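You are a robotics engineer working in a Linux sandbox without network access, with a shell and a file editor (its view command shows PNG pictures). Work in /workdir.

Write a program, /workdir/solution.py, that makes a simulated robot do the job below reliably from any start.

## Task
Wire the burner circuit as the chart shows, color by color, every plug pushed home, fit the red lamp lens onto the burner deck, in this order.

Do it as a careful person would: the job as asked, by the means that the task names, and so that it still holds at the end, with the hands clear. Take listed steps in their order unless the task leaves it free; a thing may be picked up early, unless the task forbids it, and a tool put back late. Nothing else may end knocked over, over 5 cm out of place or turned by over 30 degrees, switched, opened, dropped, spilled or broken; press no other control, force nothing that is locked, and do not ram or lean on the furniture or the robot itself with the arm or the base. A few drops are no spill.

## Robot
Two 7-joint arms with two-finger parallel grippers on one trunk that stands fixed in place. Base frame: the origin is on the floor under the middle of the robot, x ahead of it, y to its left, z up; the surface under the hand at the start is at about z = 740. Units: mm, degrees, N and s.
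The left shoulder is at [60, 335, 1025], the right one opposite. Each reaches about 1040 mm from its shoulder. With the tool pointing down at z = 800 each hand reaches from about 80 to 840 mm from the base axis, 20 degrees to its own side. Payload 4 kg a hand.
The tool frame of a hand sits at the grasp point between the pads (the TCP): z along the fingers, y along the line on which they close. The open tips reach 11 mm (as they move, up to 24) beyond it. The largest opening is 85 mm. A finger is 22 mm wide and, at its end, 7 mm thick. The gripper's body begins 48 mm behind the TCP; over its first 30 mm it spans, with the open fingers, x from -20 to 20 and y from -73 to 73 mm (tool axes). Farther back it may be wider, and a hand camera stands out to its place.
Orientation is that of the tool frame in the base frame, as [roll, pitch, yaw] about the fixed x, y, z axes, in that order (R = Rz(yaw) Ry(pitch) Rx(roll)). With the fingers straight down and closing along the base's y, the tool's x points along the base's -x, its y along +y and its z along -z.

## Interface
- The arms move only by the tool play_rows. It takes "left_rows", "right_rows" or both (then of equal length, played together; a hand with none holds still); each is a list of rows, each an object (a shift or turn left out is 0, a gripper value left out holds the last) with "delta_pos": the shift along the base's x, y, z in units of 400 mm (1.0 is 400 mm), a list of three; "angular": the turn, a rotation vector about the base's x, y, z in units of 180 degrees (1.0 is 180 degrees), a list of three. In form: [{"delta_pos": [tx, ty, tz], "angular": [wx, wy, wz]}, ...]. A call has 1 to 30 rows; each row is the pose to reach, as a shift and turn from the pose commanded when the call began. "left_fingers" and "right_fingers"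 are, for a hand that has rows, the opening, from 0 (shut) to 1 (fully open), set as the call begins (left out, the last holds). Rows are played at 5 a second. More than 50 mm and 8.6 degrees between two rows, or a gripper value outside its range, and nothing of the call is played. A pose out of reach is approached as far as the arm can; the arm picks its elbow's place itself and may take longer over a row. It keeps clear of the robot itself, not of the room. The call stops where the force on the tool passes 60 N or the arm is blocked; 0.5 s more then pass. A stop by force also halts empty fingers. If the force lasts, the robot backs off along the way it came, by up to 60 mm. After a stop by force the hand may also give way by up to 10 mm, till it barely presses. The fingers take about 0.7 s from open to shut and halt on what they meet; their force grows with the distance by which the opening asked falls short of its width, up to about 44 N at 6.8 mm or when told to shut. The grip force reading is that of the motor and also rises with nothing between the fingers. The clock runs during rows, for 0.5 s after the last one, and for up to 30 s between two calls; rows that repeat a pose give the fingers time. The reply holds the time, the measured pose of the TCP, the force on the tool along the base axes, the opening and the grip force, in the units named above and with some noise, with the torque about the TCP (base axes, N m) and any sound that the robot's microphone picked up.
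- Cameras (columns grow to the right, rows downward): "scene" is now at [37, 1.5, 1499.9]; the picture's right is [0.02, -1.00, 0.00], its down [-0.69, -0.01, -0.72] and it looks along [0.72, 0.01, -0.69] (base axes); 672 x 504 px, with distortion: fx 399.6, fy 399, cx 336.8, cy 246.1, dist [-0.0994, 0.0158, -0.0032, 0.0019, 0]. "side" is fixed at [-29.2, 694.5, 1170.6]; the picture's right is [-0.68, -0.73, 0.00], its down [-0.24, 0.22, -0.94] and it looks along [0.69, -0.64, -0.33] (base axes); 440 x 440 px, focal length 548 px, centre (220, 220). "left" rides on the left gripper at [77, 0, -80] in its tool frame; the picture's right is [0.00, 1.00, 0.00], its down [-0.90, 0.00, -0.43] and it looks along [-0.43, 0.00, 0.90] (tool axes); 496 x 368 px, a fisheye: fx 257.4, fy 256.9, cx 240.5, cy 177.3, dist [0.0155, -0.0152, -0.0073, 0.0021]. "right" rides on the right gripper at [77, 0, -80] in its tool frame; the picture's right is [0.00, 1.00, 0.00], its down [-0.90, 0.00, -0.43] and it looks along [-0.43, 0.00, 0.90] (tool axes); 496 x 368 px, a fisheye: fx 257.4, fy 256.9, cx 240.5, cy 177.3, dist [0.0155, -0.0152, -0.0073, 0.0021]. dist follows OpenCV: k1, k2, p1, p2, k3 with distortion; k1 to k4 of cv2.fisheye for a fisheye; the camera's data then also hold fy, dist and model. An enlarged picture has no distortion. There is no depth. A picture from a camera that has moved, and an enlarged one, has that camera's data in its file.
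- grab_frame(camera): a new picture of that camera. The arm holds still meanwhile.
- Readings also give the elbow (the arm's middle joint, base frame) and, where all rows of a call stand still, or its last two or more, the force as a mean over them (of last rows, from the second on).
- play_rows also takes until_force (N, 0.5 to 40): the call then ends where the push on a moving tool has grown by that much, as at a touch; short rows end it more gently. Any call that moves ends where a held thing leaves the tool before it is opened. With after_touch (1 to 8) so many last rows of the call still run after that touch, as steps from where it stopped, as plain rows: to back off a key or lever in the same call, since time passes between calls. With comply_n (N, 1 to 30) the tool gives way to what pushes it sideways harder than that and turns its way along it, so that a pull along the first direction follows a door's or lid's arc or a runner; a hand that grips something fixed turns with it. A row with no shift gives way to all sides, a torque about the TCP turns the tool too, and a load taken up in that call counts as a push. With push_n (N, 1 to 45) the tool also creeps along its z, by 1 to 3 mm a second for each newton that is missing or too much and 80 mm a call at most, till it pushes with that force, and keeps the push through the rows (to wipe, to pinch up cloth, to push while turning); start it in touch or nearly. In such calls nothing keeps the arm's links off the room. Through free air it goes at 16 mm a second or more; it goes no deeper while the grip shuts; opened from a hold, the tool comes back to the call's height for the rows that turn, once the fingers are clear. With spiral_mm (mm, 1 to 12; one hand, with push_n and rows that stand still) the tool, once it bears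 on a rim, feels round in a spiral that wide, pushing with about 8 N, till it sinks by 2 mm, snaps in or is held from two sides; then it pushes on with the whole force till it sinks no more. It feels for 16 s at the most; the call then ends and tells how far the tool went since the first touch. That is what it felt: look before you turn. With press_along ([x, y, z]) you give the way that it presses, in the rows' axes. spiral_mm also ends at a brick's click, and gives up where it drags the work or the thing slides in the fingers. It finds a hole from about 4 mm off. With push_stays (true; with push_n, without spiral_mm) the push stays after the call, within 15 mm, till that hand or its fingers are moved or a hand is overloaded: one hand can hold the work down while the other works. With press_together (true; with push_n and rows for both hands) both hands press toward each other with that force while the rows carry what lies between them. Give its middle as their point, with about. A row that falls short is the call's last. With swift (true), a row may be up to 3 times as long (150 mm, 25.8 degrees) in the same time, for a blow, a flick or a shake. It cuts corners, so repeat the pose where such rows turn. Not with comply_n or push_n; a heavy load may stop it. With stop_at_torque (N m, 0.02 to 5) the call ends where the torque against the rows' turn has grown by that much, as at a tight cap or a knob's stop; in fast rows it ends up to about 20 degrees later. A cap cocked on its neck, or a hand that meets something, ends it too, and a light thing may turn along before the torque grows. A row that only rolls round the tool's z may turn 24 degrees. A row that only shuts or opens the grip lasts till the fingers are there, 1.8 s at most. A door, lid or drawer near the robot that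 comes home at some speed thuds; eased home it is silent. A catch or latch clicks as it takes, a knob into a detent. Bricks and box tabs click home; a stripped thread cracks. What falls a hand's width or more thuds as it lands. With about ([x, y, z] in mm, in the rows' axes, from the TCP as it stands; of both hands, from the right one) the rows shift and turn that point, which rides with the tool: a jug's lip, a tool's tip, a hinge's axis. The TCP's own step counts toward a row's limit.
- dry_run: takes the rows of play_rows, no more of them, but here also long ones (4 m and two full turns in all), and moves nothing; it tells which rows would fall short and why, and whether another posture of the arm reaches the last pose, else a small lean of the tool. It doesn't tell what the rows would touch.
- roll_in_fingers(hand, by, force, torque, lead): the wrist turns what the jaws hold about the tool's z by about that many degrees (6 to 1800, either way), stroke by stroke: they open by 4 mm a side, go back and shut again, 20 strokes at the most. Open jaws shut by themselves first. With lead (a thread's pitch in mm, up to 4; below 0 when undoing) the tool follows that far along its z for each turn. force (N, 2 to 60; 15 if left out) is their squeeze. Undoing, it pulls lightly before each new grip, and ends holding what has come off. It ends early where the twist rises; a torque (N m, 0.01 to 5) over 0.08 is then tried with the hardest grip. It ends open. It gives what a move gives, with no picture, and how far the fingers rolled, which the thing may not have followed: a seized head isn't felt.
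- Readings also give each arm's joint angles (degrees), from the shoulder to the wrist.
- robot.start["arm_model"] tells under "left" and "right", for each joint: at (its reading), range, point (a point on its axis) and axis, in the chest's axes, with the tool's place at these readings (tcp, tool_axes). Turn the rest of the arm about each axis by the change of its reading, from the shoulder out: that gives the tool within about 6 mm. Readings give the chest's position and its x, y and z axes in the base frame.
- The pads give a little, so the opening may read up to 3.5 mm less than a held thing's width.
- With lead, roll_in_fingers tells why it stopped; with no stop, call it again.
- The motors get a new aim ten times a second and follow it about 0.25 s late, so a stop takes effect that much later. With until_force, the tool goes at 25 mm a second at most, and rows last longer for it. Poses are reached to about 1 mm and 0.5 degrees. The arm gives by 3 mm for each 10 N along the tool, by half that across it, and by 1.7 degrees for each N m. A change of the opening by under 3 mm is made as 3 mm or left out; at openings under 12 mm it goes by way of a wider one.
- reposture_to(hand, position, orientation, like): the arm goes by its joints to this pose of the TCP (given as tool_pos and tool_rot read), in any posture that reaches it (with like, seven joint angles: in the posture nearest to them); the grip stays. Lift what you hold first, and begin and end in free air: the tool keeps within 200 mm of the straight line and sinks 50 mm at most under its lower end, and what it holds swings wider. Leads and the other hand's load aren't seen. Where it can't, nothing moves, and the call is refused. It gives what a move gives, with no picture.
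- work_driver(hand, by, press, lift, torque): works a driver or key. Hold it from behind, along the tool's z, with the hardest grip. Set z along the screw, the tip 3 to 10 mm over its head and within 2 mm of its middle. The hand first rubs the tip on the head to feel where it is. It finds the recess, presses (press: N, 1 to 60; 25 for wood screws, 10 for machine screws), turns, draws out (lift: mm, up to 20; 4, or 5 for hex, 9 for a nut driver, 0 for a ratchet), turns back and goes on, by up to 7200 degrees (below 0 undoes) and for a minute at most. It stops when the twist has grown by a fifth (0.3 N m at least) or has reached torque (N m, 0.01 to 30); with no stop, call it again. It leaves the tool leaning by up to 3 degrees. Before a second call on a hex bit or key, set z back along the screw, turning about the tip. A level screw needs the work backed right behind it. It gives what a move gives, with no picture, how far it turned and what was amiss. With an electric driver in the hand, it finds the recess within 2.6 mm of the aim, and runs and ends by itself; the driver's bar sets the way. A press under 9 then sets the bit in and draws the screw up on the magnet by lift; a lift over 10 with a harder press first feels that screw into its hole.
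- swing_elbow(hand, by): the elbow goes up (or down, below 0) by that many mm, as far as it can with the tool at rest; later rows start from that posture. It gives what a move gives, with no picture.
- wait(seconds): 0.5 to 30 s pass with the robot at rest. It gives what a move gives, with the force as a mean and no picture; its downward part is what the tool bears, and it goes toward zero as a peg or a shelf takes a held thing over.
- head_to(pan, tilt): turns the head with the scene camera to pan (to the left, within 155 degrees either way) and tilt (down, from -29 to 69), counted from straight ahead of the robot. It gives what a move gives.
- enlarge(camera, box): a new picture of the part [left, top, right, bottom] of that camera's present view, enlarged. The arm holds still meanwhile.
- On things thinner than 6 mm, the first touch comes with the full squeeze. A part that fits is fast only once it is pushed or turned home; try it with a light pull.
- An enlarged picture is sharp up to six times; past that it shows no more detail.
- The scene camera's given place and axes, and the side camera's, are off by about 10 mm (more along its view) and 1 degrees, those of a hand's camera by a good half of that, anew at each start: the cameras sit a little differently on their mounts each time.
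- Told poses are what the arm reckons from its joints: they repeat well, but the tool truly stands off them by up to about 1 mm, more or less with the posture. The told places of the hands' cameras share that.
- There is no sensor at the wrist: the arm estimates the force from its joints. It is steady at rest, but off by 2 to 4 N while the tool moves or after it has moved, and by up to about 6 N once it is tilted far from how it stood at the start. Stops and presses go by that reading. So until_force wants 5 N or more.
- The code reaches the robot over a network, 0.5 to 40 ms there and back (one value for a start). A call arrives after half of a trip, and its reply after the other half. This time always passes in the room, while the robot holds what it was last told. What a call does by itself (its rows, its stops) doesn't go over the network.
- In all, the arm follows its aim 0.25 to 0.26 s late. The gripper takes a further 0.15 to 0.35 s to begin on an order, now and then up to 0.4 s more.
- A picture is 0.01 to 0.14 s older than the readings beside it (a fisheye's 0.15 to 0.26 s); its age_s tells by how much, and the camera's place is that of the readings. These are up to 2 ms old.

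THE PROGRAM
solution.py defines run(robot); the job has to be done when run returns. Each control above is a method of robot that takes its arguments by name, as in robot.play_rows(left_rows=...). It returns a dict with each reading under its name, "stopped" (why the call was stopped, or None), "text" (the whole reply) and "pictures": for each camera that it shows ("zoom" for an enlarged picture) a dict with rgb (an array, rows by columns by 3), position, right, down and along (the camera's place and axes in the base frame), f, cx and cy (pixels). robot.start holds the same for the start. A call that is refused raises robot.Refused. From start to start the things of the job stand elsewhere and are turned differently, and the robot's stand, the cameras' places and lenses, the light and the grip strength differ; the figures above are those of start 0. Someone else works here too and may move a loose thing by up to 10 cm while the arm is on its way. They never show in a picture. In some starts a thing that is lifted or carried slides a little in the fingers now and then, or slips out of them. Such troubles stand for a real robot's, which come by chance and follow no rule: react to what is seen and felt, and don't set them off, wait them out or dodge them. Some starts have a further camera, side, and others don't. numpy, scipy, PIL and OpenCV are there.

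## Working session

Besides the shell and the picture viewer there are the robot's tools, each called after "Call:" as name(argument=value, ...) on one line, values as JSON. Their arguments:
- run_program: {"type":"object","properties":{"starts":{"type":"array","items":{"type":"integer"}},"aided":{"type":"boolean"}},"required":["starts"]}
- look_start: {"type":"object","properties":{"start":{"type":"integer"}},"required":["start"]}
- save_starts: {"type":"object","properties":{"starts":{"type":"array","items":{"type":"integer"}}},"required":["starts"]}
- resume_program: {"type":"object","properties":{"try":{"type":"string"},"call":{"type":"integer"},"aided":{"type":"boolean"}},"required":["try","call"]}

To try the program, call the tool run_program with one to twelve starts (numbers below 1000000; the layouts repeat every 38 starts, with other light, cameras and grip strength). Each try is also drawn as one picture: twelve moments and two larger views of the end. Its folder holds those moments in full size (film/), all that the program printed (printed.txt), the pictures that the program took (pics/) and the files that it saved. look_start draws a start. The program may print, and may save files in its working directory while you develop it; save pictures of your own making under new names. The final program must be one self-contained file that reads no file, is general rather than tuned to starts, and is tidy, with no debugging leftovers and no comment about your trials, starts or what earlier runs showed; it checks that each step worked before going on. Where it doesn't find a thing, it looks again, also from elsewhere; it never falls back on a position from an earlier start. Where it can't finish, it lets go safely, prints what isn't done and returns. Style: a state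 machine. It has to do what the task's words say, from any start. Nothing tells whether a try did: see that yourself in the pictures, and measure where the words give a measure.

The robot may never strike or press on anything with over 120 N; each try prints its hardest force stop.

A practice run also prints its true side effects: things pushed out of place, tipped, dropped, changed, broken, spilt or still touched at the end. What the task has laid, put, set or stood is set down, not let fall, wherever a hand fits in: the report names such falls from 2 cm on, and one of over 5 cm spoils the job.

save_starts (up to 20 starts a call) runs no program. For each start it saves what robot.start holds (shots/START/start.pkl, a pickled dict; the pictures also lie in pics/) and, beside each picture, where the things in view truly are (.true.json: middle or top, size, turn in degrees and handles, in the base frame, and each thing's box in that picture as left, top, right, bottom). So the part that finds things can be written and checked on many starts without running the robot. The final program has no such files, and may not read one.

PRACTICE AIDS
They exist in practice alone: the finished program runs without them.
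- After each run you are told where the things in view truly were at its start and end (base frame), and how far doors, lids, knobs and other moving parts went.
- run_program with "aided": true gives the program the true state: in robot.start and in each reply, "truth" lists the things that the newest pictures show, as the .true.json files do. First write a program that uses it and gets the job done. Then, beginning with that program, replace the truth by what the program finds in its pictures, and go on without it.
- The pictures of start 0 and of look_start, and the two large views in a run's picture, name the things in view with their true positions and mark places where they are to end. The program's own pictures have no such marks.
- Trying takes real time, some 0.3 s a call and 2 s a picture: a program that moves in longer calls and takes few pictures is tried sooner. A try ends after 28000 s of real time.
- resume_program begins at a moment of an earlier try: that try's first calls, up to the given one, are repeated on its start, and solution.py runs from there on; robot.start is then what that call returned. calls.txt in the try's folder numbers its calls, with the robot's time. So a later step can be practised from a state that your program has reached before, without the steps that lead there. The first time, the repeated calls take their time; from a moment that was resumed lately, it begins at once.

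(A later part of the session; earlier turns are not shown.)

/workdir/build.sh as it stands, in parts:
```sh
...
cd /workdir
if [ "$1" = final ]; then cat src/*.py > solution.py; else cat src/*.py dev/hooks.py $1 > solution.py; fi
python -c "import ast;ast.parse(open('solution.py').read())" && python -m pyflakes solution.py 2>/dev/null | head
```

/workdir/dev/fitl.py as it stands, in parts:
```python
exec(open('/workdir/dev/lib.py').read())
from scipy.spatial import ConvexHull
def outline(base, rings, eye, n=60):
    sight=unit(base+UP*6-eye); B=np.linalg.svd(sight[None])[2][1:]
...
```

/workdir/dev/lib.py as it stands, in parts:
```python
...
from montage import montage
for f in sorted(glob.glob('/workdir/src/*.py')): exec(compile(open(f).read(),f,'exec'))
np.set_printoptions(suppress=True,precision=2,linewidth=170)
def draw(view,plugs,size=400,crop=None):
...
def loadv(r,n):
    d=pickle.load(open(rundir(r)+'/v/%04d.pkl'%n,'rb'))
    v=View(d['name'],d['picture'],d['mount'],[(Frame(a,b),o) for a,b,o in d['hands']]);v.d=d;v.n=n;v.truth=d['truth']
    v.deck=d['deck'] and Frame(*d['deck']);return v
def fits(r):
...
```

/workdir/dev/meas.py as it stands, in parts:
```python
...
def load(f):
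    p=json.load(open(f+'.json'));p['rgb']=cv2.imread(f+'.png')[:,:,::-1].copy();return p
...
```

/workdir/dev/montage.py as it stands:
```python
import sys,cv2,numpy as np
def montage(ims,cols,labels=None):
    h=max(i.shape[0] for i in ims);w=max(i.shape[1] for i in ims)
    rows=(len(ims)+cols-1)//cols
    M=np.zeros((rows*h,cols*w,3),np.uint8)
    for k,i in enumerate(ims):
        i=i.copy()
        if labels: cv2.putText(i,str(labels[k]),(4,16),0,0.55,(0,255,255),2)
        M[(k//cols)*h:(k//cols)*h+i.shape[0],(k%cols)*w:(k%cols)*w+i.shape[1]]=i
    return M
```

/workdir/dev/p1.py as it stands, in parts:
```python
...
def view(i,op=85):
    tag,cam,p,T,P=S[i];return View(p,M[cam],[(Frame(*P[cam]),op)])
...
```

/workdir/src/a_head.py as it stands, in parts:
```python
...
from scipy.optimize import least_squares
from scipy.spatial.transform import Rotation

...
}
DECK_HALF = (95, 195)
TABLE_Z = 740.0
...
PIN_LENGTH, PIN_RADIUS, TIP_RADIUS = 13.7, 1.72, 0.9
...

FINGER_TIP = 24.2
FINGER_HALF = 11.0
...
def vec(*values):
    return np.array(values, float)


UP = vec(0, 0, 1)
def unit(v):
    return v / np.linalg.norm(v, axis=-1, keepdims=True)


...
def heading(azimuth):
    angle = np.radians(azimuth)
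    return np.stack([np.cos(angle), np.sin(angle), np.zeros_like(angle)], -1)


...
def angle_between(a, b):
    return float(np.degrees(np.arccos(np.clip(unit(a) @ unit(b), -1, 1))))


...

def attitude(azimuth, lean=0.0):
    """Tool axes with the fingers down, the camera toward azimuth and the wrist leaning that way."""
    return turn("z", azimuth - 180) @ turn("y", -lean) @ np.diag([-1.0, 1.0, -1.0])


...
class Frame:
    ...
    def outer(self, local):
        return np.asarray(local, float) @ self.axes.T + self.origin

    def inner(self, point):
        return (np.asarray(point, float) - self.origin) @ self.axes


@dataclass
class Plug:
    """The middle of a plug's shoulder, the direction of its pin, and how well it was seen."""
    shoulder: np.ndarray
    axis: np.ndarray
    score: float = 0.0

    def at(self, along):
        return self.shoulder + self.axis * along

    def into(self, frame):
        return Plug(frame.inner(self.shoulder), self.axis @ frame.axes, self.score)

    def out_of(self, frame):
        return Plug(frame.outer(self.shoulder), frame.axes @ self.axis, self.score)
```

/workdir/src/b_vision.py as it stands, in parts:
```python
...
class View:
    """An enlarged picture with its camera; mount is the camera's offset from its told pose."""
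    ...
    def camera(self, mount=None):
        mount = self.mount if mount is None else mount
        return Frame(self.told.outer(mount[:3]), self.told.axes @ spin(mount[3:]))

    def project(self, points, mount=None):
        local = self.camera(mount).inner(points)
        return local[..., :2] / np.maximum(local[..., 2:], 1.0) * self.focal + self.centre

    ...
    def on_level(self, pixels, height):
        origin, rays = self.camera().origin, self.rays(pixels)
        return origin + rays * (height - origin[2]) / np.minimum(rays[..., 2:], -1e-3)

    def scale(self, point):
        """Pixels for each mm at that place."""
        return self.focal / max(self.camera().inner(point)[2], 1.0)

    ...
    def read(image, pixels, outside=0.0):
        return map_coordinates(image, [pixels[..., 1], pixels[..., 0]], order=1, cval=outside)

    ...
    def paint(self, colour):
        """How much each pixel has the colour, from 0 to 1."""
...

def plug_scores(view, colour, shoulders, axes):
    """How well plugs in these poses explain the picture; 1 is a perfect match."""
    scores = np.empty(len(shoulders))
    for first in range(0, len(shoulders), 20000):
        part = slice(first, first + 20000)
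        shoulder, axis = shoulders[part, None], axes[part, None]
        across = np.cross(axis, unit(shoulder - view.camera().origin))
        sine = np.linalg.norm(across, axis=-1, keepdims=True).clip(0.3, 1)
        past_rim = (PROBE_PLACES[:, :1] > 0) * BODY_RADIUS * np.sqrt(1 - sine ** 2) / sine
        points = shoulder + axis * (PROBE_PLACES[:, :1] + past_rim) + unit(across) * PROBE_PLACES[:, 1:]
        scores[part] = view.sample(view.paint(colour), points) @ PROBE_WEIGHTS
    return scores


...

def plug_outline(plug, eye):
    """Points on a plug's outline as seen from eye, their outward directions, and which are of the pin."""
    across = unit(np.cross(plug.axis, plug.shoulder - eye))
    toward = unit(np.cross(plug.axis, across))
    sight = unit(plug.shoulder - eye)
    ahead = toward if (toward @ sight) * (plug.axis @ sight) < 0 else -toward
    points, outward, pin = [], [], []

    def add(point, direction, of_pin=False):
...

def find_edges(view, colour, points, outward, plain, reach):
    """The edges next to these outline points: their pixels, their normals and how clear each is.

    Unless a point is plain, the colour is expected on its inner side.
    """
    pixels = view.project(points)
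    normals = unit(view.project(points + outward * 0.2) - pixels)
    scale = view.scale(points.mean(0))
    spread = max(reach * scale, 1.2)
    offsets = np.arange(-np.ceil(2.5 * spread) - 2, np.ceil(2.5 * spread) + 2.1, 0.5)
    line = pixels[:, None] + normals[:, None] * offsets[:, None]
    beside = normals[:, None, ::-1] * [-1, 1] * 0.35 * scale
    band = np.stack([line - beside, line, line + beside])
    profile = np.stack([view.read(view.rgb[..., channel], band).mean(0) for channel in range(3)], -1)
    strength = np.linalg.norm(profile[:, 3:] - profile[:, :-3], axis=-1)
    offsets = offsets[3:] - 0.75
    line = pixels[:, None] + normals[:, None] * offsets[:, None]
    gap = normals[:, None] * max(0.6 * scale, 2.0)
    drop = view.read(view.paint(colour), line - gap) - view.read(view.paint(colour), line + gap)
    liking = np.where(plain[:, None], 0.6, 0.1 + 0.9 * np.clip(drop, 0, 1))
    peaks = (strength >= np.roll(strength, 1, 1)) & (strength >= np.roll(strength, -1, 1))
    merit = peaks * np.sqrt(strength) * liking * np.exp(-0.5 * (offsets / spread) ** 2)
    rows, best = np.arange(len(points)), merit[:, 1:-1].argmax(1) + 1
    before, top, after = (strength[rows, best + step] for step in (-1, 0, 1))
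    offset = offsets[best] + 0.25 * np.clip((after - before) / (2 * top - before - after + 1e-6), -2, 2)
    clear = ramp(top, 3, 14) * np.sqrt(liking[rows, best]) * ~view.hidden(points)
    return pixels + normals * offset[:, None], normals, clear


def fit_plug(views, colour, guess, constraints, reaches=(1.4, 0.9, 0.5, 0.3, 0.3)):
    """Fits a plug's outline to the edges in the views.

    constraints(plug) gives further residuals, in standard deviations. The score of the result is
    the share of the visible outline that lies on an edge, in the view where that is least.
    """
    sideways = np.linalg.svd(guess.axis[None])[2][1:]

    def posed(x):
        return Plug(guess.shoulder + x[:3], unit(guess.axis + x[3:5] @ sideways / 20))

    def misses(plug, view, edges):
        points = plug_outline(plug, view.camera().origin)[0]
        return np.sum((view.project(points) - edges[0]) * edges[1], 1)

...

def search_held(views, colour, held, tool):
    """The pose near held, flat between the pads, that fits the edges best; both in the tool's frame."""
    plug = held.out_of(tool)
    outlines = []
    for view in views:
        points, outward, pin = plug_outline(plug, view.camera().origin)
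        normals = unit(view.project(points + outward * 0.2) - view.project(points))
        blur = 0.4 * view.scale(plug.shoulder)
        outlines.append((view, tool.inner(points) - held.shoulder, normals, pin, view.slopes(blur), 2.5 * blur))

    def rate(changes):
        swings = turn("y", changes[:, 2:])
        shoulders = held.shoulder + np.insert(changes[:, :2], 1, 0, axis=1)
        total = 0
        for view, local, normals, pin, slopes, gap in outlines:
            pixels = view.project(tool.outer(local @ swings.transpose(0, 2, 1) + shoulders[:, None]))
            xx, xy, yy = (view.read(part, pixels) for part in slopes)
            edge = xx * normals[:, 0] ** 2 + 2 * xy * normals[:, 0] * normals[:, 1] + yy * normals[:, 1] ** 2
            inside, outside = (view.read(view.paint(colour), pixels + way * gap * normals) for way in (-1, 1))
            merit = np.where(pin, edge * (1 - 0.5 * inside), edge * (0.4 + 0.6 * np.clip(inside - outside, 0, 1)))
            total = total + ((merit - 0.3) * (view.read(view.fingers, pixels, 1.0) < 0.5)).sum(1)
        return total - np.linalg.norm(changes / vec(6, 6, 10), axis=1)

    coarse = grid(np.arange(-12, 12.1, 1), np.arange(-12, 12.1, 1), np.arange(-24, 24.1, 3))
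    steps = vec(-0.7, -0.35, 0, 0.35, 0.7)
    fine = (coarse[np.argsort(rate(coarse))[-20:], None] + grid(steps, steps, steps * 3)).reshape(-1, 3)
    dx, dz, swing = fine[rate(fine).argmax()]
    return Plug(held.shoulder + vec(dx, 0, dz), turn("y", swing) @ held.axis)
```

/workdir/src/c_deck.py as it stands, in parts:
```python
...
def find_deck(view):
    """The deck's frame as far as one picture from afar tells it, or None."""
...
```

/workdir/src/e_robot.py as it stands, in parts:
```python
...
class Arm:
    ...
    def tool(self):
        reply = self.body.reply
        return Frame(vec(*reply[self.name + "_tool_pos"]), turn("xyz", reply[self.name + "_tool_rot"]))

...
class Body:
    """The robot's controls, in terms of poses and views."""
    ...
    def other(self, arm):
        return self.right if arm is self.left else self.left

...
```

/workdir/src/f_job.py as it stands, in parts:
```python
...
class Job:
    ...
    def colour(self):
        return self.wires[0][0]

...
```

View /workdir/view/a.png

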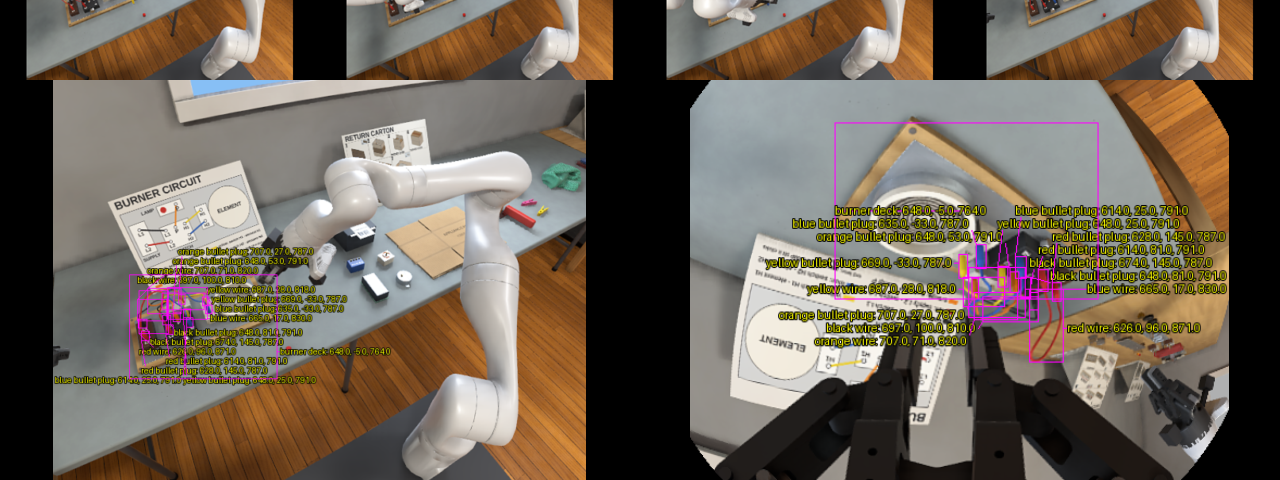

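```bash
cd /workdir && grep -n "fit_plug\|== insert\|== measure\|TROUBLE" runs/014_start0/log.txt | cut -c1-60 | tr '\n' ';' | sed 's/   > fit_plug ...s//g; s/[0-9]*: *\[/[/g' | tr ';' '\n' | grep -v "^\[[0-9]*, [0-9]*\] \[4[0-9][0-9].* 8[0-9][0-9]" | awk '{printf "%s | ", substr($0,1,28)}' | cut -c1-2500
```

```text
[41] [777.4 247.5 745.4] til | [50, 51] [ 490.7 -136.5  835 | [53, 54] [ 481.9 -146.6  835 | [56, 57] [ 480.5 -158.   836 | [59, 60] [ 480.5 -158.   836 | [62, 63] [ 480.5 -158.   836 | [65, 66] [ 480.4 -158.   836 | [75, 76] [ 477.3 -129.5  852 | [78, 79] [ 477.5 -129.4  853 | [81, 82] [ 477.2 -129.5  853 | [84, 85] [ 477.  -129.5  853 | 83:== measure_plugs black af | [92, 93] [478.  -96.5 908.9] | [94, 95] [ 478.1 -193.   909 | 90:== insert_plug black afte | [98] [673.3 145.  815.6] til | 104:== insert_plug black aft | [112] [647.9  80.8 819.1] ti | [132] [682.5 215.9 745.2] ti | [141, 142] [ 498.4 -136.8  8 | [144, 145] [ 498.3 -136.7  8 | [147, 148] [ 498.2 -136.7  8 | [150, 151] [ 498.2 -136.7  8 | [160, 161] [ 459.9 -135.4  8 | [163, 164] [ 459.9 -135.3  8 | [166, 167] [ 459.5 -135.8  8 | [169, 170] [ 459.7 -135.8  8 | 175:== measure_plugs red aft | [177, 178] [477.8 -96.5 909. | [179, 180] [ 481.  -190.4  9 | 182:== insert_plug red after | [183] [627.4 145.  815.2] ti | 196:== insert_plug red after | 201:!! TROUBLE insert_plug t | 203:== measure_plugs red aft | [200, 201] [591.4  65.1 923. | 207:== insert_plug red after | [206] [613.8  81.3 818.9] ti | [226] [437.2 197.4 745.3] ti | [235, 236] [ 481.8 -174.1  8 | [238, 239] [ 479.8 -166.6  8 | [241, 242] [ 479.7 -166.6  8 | [244, 245] [ 479.2 -165.4  8 | [247, 248] [ 479.2 -165.4  8 | [257, 258] [ 474.3 -127.9  8 | [260, 261] [ 474.7 -127.7  8 | [263, 264] [ 474.1 -129.2  8 | [266, 267] [ 474.  -129.2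  8 | 281:== measure_plugs orange  | [274, 275] [479.2 -97.  908. | [276, 277] [ 478.8 -192.9  9 | 288:== insert_plug orange af | [280] [706.8  27.4 814.4] ti | 300:== insert_plug orange af | [292] [648.   52.9 818.8] ti | [312] [ 690.9 -252.3  745.3] | [321, 322] [ 481.5 -131.8  8 | [324, 325] [ 481.3 -131.7  8 | [327, 328] [ 481.2 -131.7  8 | [330, 331] [ 481.3 -131.7  8 | [340, 341] [ 475.2 -160.3  8 | [343, 344] [ 475.3 -160.   8 | [346, 347] [ 475.4 -157.5  8 | [349, 350] [ 475.4 -157.4  8 | 371:== measure_plugs yellow  | [357, 358] [477.9 -96.  908. | [359, 360] [ 478.7 -192.8  9 | 378:== insert_plug yellow af | [363] [669.2 -32.8 814.9] ti | 392:== insert_plug yellow af | [377] [648.2  24.9 819.6] ti | [397] [ 578.8 -312.1  745.4] | [406, 407] [ 482.6 -124.1  8 | [409, 410] [ 482.6 -124.   8 | [412, 413] [ 482.7 -124.   8 | [415, 416] [ 482.7 -124.   8 | [425, 426] [ 476.  -159.1  8 | [428, 429] [ 476.2 -158.7  8 | [431, 432] [ 475.7 -156.5  8 | [434, 435] [ 475.4 -156.5  8 | 463:== measure_plugs
```

```bash
cd /workdir && sed -n '473,480p' runs/014_start0/log.txt | cut -c1-110; cat > dev/t4.py <<'E'
exec(open('/workdir/dev/lib.py').read())
F=fits('014');ims=[]
for a,b in ((92,98),(94,112),(177,183),(179,197),(200,206),(276,280),(274,292),(359,363),(357,377),(444,448)):
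    va,vb=loadv('014',a),loadv('014',b); k=0 if va.name=='left' else 1
    held=F[a][0].into(va.hands[k][0]); tool=vb.hands[k][0]
    now=search_held([vb],vb.d['colour'],held,tool)
    marks=[tool.outer([p.at(0),p.at(PIN_LENGTH)]) for p in (held,now)]
    d=(vb.project(marks[1])-vb.project(marks[0]))/vb.scale(vb.d['point'])
    print(b,vb.d['colour'],now.shoulder-held.shoulder,round(angle_between(now.axis,held.axis),1),d.ravel())
    if b in (197,448): ims+=[draw(vb,[p.out_of(tool)],400,30) for p in (held,now)]
cv2.imwrite('view/a.png',montage(ims,4,['']*4))
E
python dev/t4.py
```

```text
!! TROUBLE insert_plug the blue plug has moved in the fingers
== recover blue after #448
== measure_plugs blue after #448
  #449 576s play L[597.5 123.2 946.6] F[-1. -0. -2.] w10.4 R[627.2 -39.5 947.1] F[-1.  1. -3.] w10.8  {'stops 
  #450 579s play L[587.6  51.1 946.7] F[ 2.  0. -2.] w10.1 R[586.7 -58.4 946.4] F[ 1.  1. -2.] w10.8  {'stops 
   > fit_plug 0.2s [451, 452] [594.4  45.6 923.6] tilt 0.8 az 158 s0.57 err[ 0.4 -0.4  0.6] truetilt 1
   > fit_plug 0.2s [453, 454] [594.5 -52.2 924.7] tilt 0.5 az 138 s0.53 err[ 0.5 -0.2  0.7] truetilt 1
== insert_plug blue after #454
98 black [-1.    0.    1.35] 2.1 [-0.04  0.15 -0.02  0.07]
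112 black [-0.3  0.   1.3] 1.0 [ 0.04 -0.44  0.04 -0.19]
183 red [-1.35  0.    2.  ] 1.0 [-0.06  0.11 -0.05  0.21]
197 red [ 2.3  0.  -2.3] 9.9 [-0.1  -0.77 -0.17 -1.93]
206 red [ 0.65  0.   -1.  ] 4.0 [-0.04 -0.02 -0.01  0.34]
280 orange [-1.35  0.    2.7 ] 2.1 [ 0.09 -0.29  0.07 -0.23]
292 orange [-1.   0.   2.3] 1.9 [-0.05 -0.35 -0.04 -0.34]
363 yellow [-0.3  0.   1.3] 1.0 [ 0.04 -0.45  0.03 -0.42]
377 yellow [-0.7   0.    0.35] 0.0 [-0.01  0.43 -0.01  0.46]
448 blue [-1.   0.   2.7] 9.0 [ 0.1  -0.58  0.02 -1.17]
```

View /workdir/view/a.png

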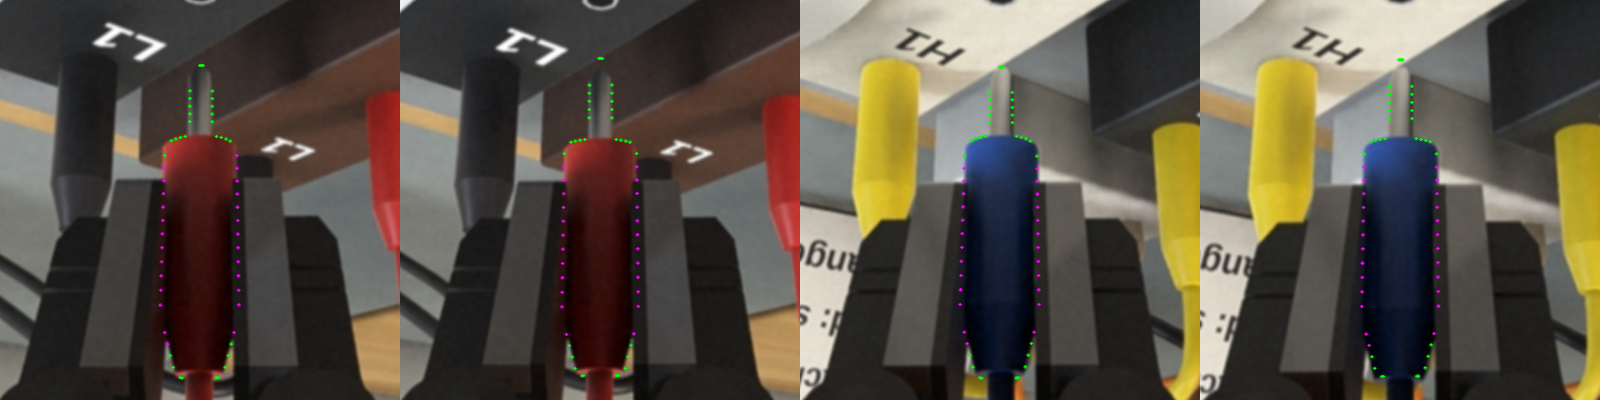

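```bash
cd /workdir && cp -r src src_v1 && python - <<'E'
import re,glob
for f in glob.glob('src/*.py')+['dev/hooks.py','dev/lib.py']:
    s=open(f).read()
    s=re.sub(r'\.shoulder\b','.face',s); s=re.sub(r'\bPlug\(','Part(',s); s=s.replace('class Plug:','class Part:')
    s=re.sub(r'\b(arm|other|self)\.plug\b',r'\1.held',s)
    open(f,'w').write(s)
s=open('src/a_head.py').read()
s=s.replace('''    """The middle of a plug's shoulder, the direction of its pin, and how well it was seen."""
    shoulder: np.ndarray''','''    """A plug or the lens: the middle of its shoulder or rim, the way it is pushed home, how well it was seen."""
    face: np.ndarray''')
s=s.replace('''DECK_HALF = (95, 195)''','''LAMP = (54.5, 70.1, 38.0)
LAMP_HEIGHT = 11.0
DECK_HALF = (95, 195)''')
s=s.replace('''FINGER_TIP = 24.2''','''# The lens: distance from its rim and radius there.
LENS_RINGS = ((0.0, 8.0), (14.0, 8.0), (17.0, 5.0))
LENS_MIDDLE = -8.0

FINGER_TIP = 24.2''')
s=s.replace('from scipy.spatial.transform','from scipy.spatial import ConvexHull\nfrom scipy.spatial.transform')
s=s.replace('''def attitude(''','''def crosswise(direction):
    """Two unit vectors at right angles to a direction and to each other."""
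    return np.linalg.svd(direction[None])[2][1:]


def attitude(''')
open('src/a_head.py','w').write(s)
s=open('src/b_vision.py').read()
i=s.index('def find_edges(')
head,tail=s[:i],s[i:]
tail=tail.replace('def fit_plug(views, colour, guess,','def fit_part(views, colour, outline, guess,').replace("Fits a plug's outline","Fits a part's outline")
tail=tail.replace('plug_outline(','outline(').replace('def search_held(views, colour, held, tool)','def search_held(views, colour, outline, held, tool)')
tail=re.sub(r'\bplug\b','part',tail); tail=re.sub(r'\bpin\b','plain',tail); tail=tail.replace('shoulders','faces')
tail=tail.replace('np.linalg.svd(guess.axis[None])[2][1:]','crosswise(guess.axis)')
lens='''# ---------------------------------------------------------------- the lens in pictures

def lens_spots(view, near, reach):
    """Places at the height of near and within reach of it that show a red patch as large and round as the lens."""
    red = view.paint("red")
    depth = cv2.distanceTransform((cv2.GaussianBlur(red, (0, 0), 0.7 * view.scale(near)) > 0.5).astype(np.uint8),
                                  cv2.DIST_L2, 5)
    circle = heading(np.arange(0.0, 360, 15))[:, :2]
    spots = []
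    while depth.max() > 4 * view.scale(near):
        pixel = vec(*np.unravel_index(depth.argmax(), depth.shape)[::-1])
        radius = depth.max()
        place = view.on_level(pixel, near[2])
        scale = view.scale(place)
        cv2.circle(depth, pixel.astype(int).tolist(), int(2.5 * radius), 0, -1)
        inside, outside = (view.read(red, pixel + circle * size * scale).mean() for size in (6.5, 13))
        score = inside - outside - abs(radius / scale - 8) / 4
        if score > 0.3 and np.all(abs(place - near) < reach):
            spots.append(Part(place + UP * LENS_MIDDLE, -UP, float(score)))
    return sorted(spots, key=lambda spot: -spot.score)


def lens_outline(lens, eye):
    """Points on the lens's outline as seen from eye, their outward directions, and that all border on its colour."""
    middle = lens.at(LENS_MIDDLE)
    sight = middle - eye
    plane = crosswise(unit(sight))
    circle = heading(np.arange(0.0, 360, 7.5))[:, :2]
    rays = np.concatenate([lens.at(-back) + radius * circle @ crosswise(lens.axis) for back, radius in LENS_RINGS]) - eye
    sides = ConvexHull(rays * (sight @ sight / (rays @ sight))[:, None] @ plane.T).equations
    reaches = -sides[:, 2] / np.maximum(circle @ sides[:, :2].T, 1e-9)
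    points = middle + circle * reaches.min(1)[:, None] @ plane
    return points, sides[reaches.argmin(1), :2] @ plane, np.zeros(len(points), bool)


def resting_lens(views, near, reach):
    """The lens within reach of a place, standing or fallen over, from two views; or None."""
    spots = [lens_spots(view, near, reach) for view in views]
    if not all(spots):
        return None
    eyes = [view.camera().origin for view in views]
    planes = [crosswise(unit(found[0].at(LENS_MIDDLE) - eye)) for found, eye in zip(spots, eyes)]
    middle = np.linalg.lstsq(np.concatenate(planes), np.concatenate([plane @ eye for plane, eye in zip(planes, eyes)]),
                             rcond=None)[0]
    best = None
    for axis in (-UP, UP, *heading(np.arange(0.0, 360, 45))):
        doubt = vec(0.02, 0.02, 1) if axis[2] else vec(1, 1, 0.02)
        lens = fit_part(views, "red", lens_outline, Part(middle - LENS_MIDDLE * axis, axis),
                        lambda fit: (fit.axis - axis) / doubt, (2.0, 1.2, 0.6, 0.3))
        best = lens if best is None or lens.score > best.score else best
        if best.score > 0.9:
            break
    return best if best.score > 0.5 else None


# ---------------------------------------------------------------- fitting outlines

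'''
open('src/b_vision.py','w').write(head+lens+tail)
E
grep -n "def crosswise" -A3 src/a_head.py; cat > dev/t5.py <<'E'
exec(open('/workdir/dev/lib.py').read())
for s in range(38):
    st=pickle.load(open('shots/%d/start.pkl'%s,'rb')); p=dict(st['pictures']['scene'])
    K=np.array([[p['f'],0,p['cx']],[0,p.get('fy',p['f']),p['cy']],[0,0,1]]);K2=np.array([[p['f']*3,0,p['cx']*3],[0,p['f']*3,p['cy']*3],[0,0,1]])
    m=cv2.initUndistortRectifyMap(K,np.array(p['dist']),None,K2,(672*3,504*3),cv2.CV_32FC1)
    p.update(rgb=cv2.remap(p['rgb'],*m,cv2.INTER_CUBIC),f=p['f']*3,cx=p['cx']*3,cy=p['cy']*3)
    v=View('scene',p,np.zeros(6)); D=find_deck(v)
    S=lens_spots(v,D.outer((0,0,8)),600)
    print(s,D.origin[:2],[(D.inner(x.face)[:2].round().astype(int).tolist(),round(x.score,2)) for x in S[:3]])
V=[loadv('018',n) for n in (51,57)]
t=time.time();l=resting_lens(V,vec(438,-186,748),30);print(l,time.time()-t)
E
python dev/t5.py
```

```text
99:def crosswise(direction):
100-    """Two unit vectors at right angles to a direction and to each other."""
101-    return np.linalg.svd(direction[None])[2][1:]
102-
0 [655.  -7.] [([-208, -184], 0.73), ([-7, 232], 0.47), ([37, 233], 0.44)]
1 [616.  34.] [([-107, -53], 0.71), ([-143, 193], 0.41), ([-184, 174], 0.33)]
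2 [596.  36.] [([-94, -343], 0.84), ([-1, 287], 0.51), ([-36, 313], 0.32)]
3 [598. -41.] [([-119, -259], 0.87), ([-14, 240], 0.31)]
4 [659.  23.] [([-176, -228], 0.84), ([5, 298], 0.65), ([37, 325], 0.61)]
5 [603. -67.] [([-94, -307], 0.99), ([44, 272], 0.42), ([0, 265], 0.4)]
6 [663. -36.] [([-178, 2], 0.78), ([-16, 229], 0.45), ([-52, 257], 0.4)]
7 [643.  86.] [([-74, -345], 0.89), ([24, 307], 0.68), ([-13, 311], 0.37)]
8 [519.  52.] [([-105, -62], 0.64), ([-58, 252], 0.57), ([-14, 265], 0.4)]
9 [598. -31.] [([-118, -206], 0.89)]
10 [643.  -5.] [([-169, -51], 0.9), ([37, 258], 0.31)]
11 [603. -52.] [([-205, -215], 0.96), ([583, -43], 0.44)]
12 [598.  36.] [([-183, -114], 0.96), ([-19, 228], 0.39), ([21, 241], 0.3)]
13 [630.  -7.] [([-214, -96], 0.85), ([-42, 225], 0.4)]
14 [619. -45.] [([-101, -304], 0.91), ([7, 259], 0.35), ([46, 236], 0.34)]
15 [652.  -9.] [([-81, -242], 0.96)]
16 [670.  16.] [([-202, -72], 0.93)]
17 [646.   4.] [([-145, -333], 0.94)]
18 [610.  58.] [([-142, -236], 0.91), ([-13, 245], 0.44)]
19 [596.  52.] [([-193, -268], 0.76), ([11, 275], 0.31)]
20 [641. -14.] [([-170, -154], 0.71), ([17, 296], 0.58), ([-29, 294], 0.49)]
21 [646.  11.] [([-121, -80], 0.75), ([37, 299], 0.51), ([-6, 291], 0.49)]
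22 [609.  40.] [([-195, -316], 0.85), ([-69, 254], 0.45), ([-24, 257], 0.38)]
23 [585. -49.] [([-126, -88], 0.74), ([-75, 264], 0.49), ([-31, 261], 0.34)]
24 [555.  43.] [([-116, -269], 0.82), ([27, 320], 0.47), ([-16, 294], 0.39)]
25 [643.  -2.] [([-20, 226], 0.48), ([-64, 227], 0.42), ([-191, -360], 0.4)]
26 [659.  -2.] [([-119, -147], 0.84), ([-41, 257], 0.44), ([0, 276], 0.38)]
27 [643. -18.] [([-12, -299], 0.4)]
28 [607.  63.] [([-179, -300], 0.83), ([-9, 329], 0.36)]
29 [589. -49.] [([-148, -134], 0.96)]
30 [636.  40.] [([-134, -349], 0.79), ([-71, 283], 0.4), ([-28, 273], 0.37)]
31 [502.  49.] [([-119, -23], 0.72), ([-60, 263], 0.46), ([-22, 286], 0.32)]
32 [659.   5.] [([247, 264], 0.87), ([-99, -398], 0.78), ([10, 278], 0.49)]
33 [594.  56.] [([-111, 14], 0.69), ([-46, 320], 0.39), ([-6, 301], 0.38)]
34 [618. -11.] [([-103, -17], 0.71), ([-143, 178], 0.46)]
35 [585.  63.] [([-130, -10], 0.89), ([-32, 309], 0.32), ([11, 314], 0.31)]
36 [637. -90.] [([-117, -144], 0.83), ([-49, 283], 0.48)]
37 [636. 108.] [([-113, -161], 0.7), ([22, 316], 0.52), ([-20, 303], 0.44)]
None 0.05579781532287598
```

```bash
cd /workdir && cat > dev/t5.py <<'E'
exec(open('/workdir/dev/lib.py').read())
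V=[loadv('018',n) for n in (51,53,55,57,59)]
for v in V: print(lens_spots(v,vec(438,-186,748),30))
ims=[cv2.cvtColor((cv2.resize(v.paint('red'),(200,200))*255).astype(np.uint8),cv2.COLOR_GRAY2BGR) for v in V]
for v in V:
    hsv=cv2.cvtColor(v.rgb,cv2.COLOR_RGB2HSV); p=v.project(vec(438.4,-186.1,740)+UP*np.array([[-5],[0],[5],[10],[17]])).astype(int); print(hsv[p[:,1],p[:,0]].round(2).tolist())
cv2.imwrite('view/a.png',np.hstack(ims))
E
python dev/t5.py | sed 's/\(\.[0-9][0-9]\)[0-9]*/\1/g'
```

```text
[Part(face=array([ 439.17, -185.71,  740.  ]), axis=array([-0., -0., -1.]), score=0.93)]
[Part(face=array([ 438.14, -186.52,  740.  ]), axis=array([-0., -0., -1.]), score=0.94)]
[Part(face=array([ 440.21, -186.07,  740.  ]), axis=array([-0., -0., -1.]), score=0.91)]
[]
[Part(face=array([ 438.06, -194.85,  740.  ]), axis=array([-0., -0., -1.]), score=0.87)]
[[1.96, 0.80, 209.30], [2.65, 0.83, 213.36], [3.29, 0.87, 217.85], [3.02, 0.86, 218.28], [2.73, 0.86, 215.57]]
[[2.66, 0.81, 218.05], [2.77, 0.80, 218.27], [2.69, 0.79, 219.17], [2.26, 0.80, 217.08], [2.08, 0.80, 217.99]]
[[1.61, 0.75, 128.02], [2.22, 0.74, 132.66], [3.35, 0.83, 181.91], [3.38, 0.82, 182.72], [357.77, 0.74, 203.5]]
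[[1.21, 0.75, 149.05], [2.05, 0.75, 154.0], [1.00, 0.75, 157.50], [1.96, 0.79, 217.5], [2.77, 0.83, 217.63]]
[[1.35, 0.75, 143.41], [1.49, 0.75, 153.82], [1.74, 0.75, 156.11], [1.44, 0.77, 213.50], [2.66, 0.81, 210.91]]
```

```bash
cd /workdir && python - <<'E'
s=open('src/b_vision.py').read()
a=s.index('    red = view.paint("red")\n    depth'); b=s.index('    circle = heading(np.arange(0.0, 360, 15))')
s=s[:a]+'''    glint = cv2.getStructuringElement(cv2.MORPH_ELLIPSE, (1 + 2 * int(2.5 * view.scale(near)),) * 2)
    red = cv2.morphologyEx(view.paint("red"), cv2.MORPH_CLOSE, glint)
    depth = cv2.distanceTransform((red > 0.5).astype(np.uint8), cv2.DIST_L2, 5)
'''+s[b:]
open('src/b_vision.py','w').write(s)
E
cat > dev/t5.py <<'E'
exec(open('/workdir/dev/lib.py').read())
V=[loadv('018',n) for n in (51,53,55,57,59)]
for v in V: print(lens_spots(v,vec(438,-186,748),30))
for i,j in ((0,3),(1,2),(1,4),(0,1)):
    t=time.time();print(resting_lens([V[i],V[j]],vec(438,-186,748),30),time.time()-t)
st=pickle.load(open('shots/0/start.pkl','rb'))
class R: start=st
b=Body(R); print(b.left.wrist)
E
python dev/t5.py | sed 's/\(\.[0-9][0-9]\)[0-9]*/\1/g'
```

```text
[Part(face=array([ 439.17, -185.71,  740.  ]), axis=array([-0., -0., -1.]), score=0.93)]
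[Part(face=array([ 438.14, -186.52,  740.  ]), axis=array([-0., -0., -1.]), score=0.94)]
[Part(face=array([ 440.49, -186.08,  740.  ]), axis=array([-0., -0., -1.]), score=0.86)]
[Part(face=array([ 438.38, -185.02,  740.  ]), axis=array([-0., -0., -1.]), score=0.94)]
[Part(face=array([ 438.06, -194.85,  740.  ]), axis=array([-0., -0., -1.]), score=0.87)]
Part(face=array([ 438.28, -186.32,  739.25]), axis=array([-0., -0., -1.]), score=1.0) 0.20
Part(face=array([ 438.27, -185.9 ,  739.77]), axis=array([ 0.  ,  0.02, -1.  ]), score=0.91) 0.21
Part(face=array([ 438.39, -186.23,  739.01]), axis=array([ 0.01,  0.  , -1.  ]), score=1.0) 0.20
Part(face=array([ 438.24, -186.36,  739.41]), axis=array([-0.  , -0.01, -1.  ]), score=1.0) 0.20
[  -0.06    0.11 -309.5 ]
```

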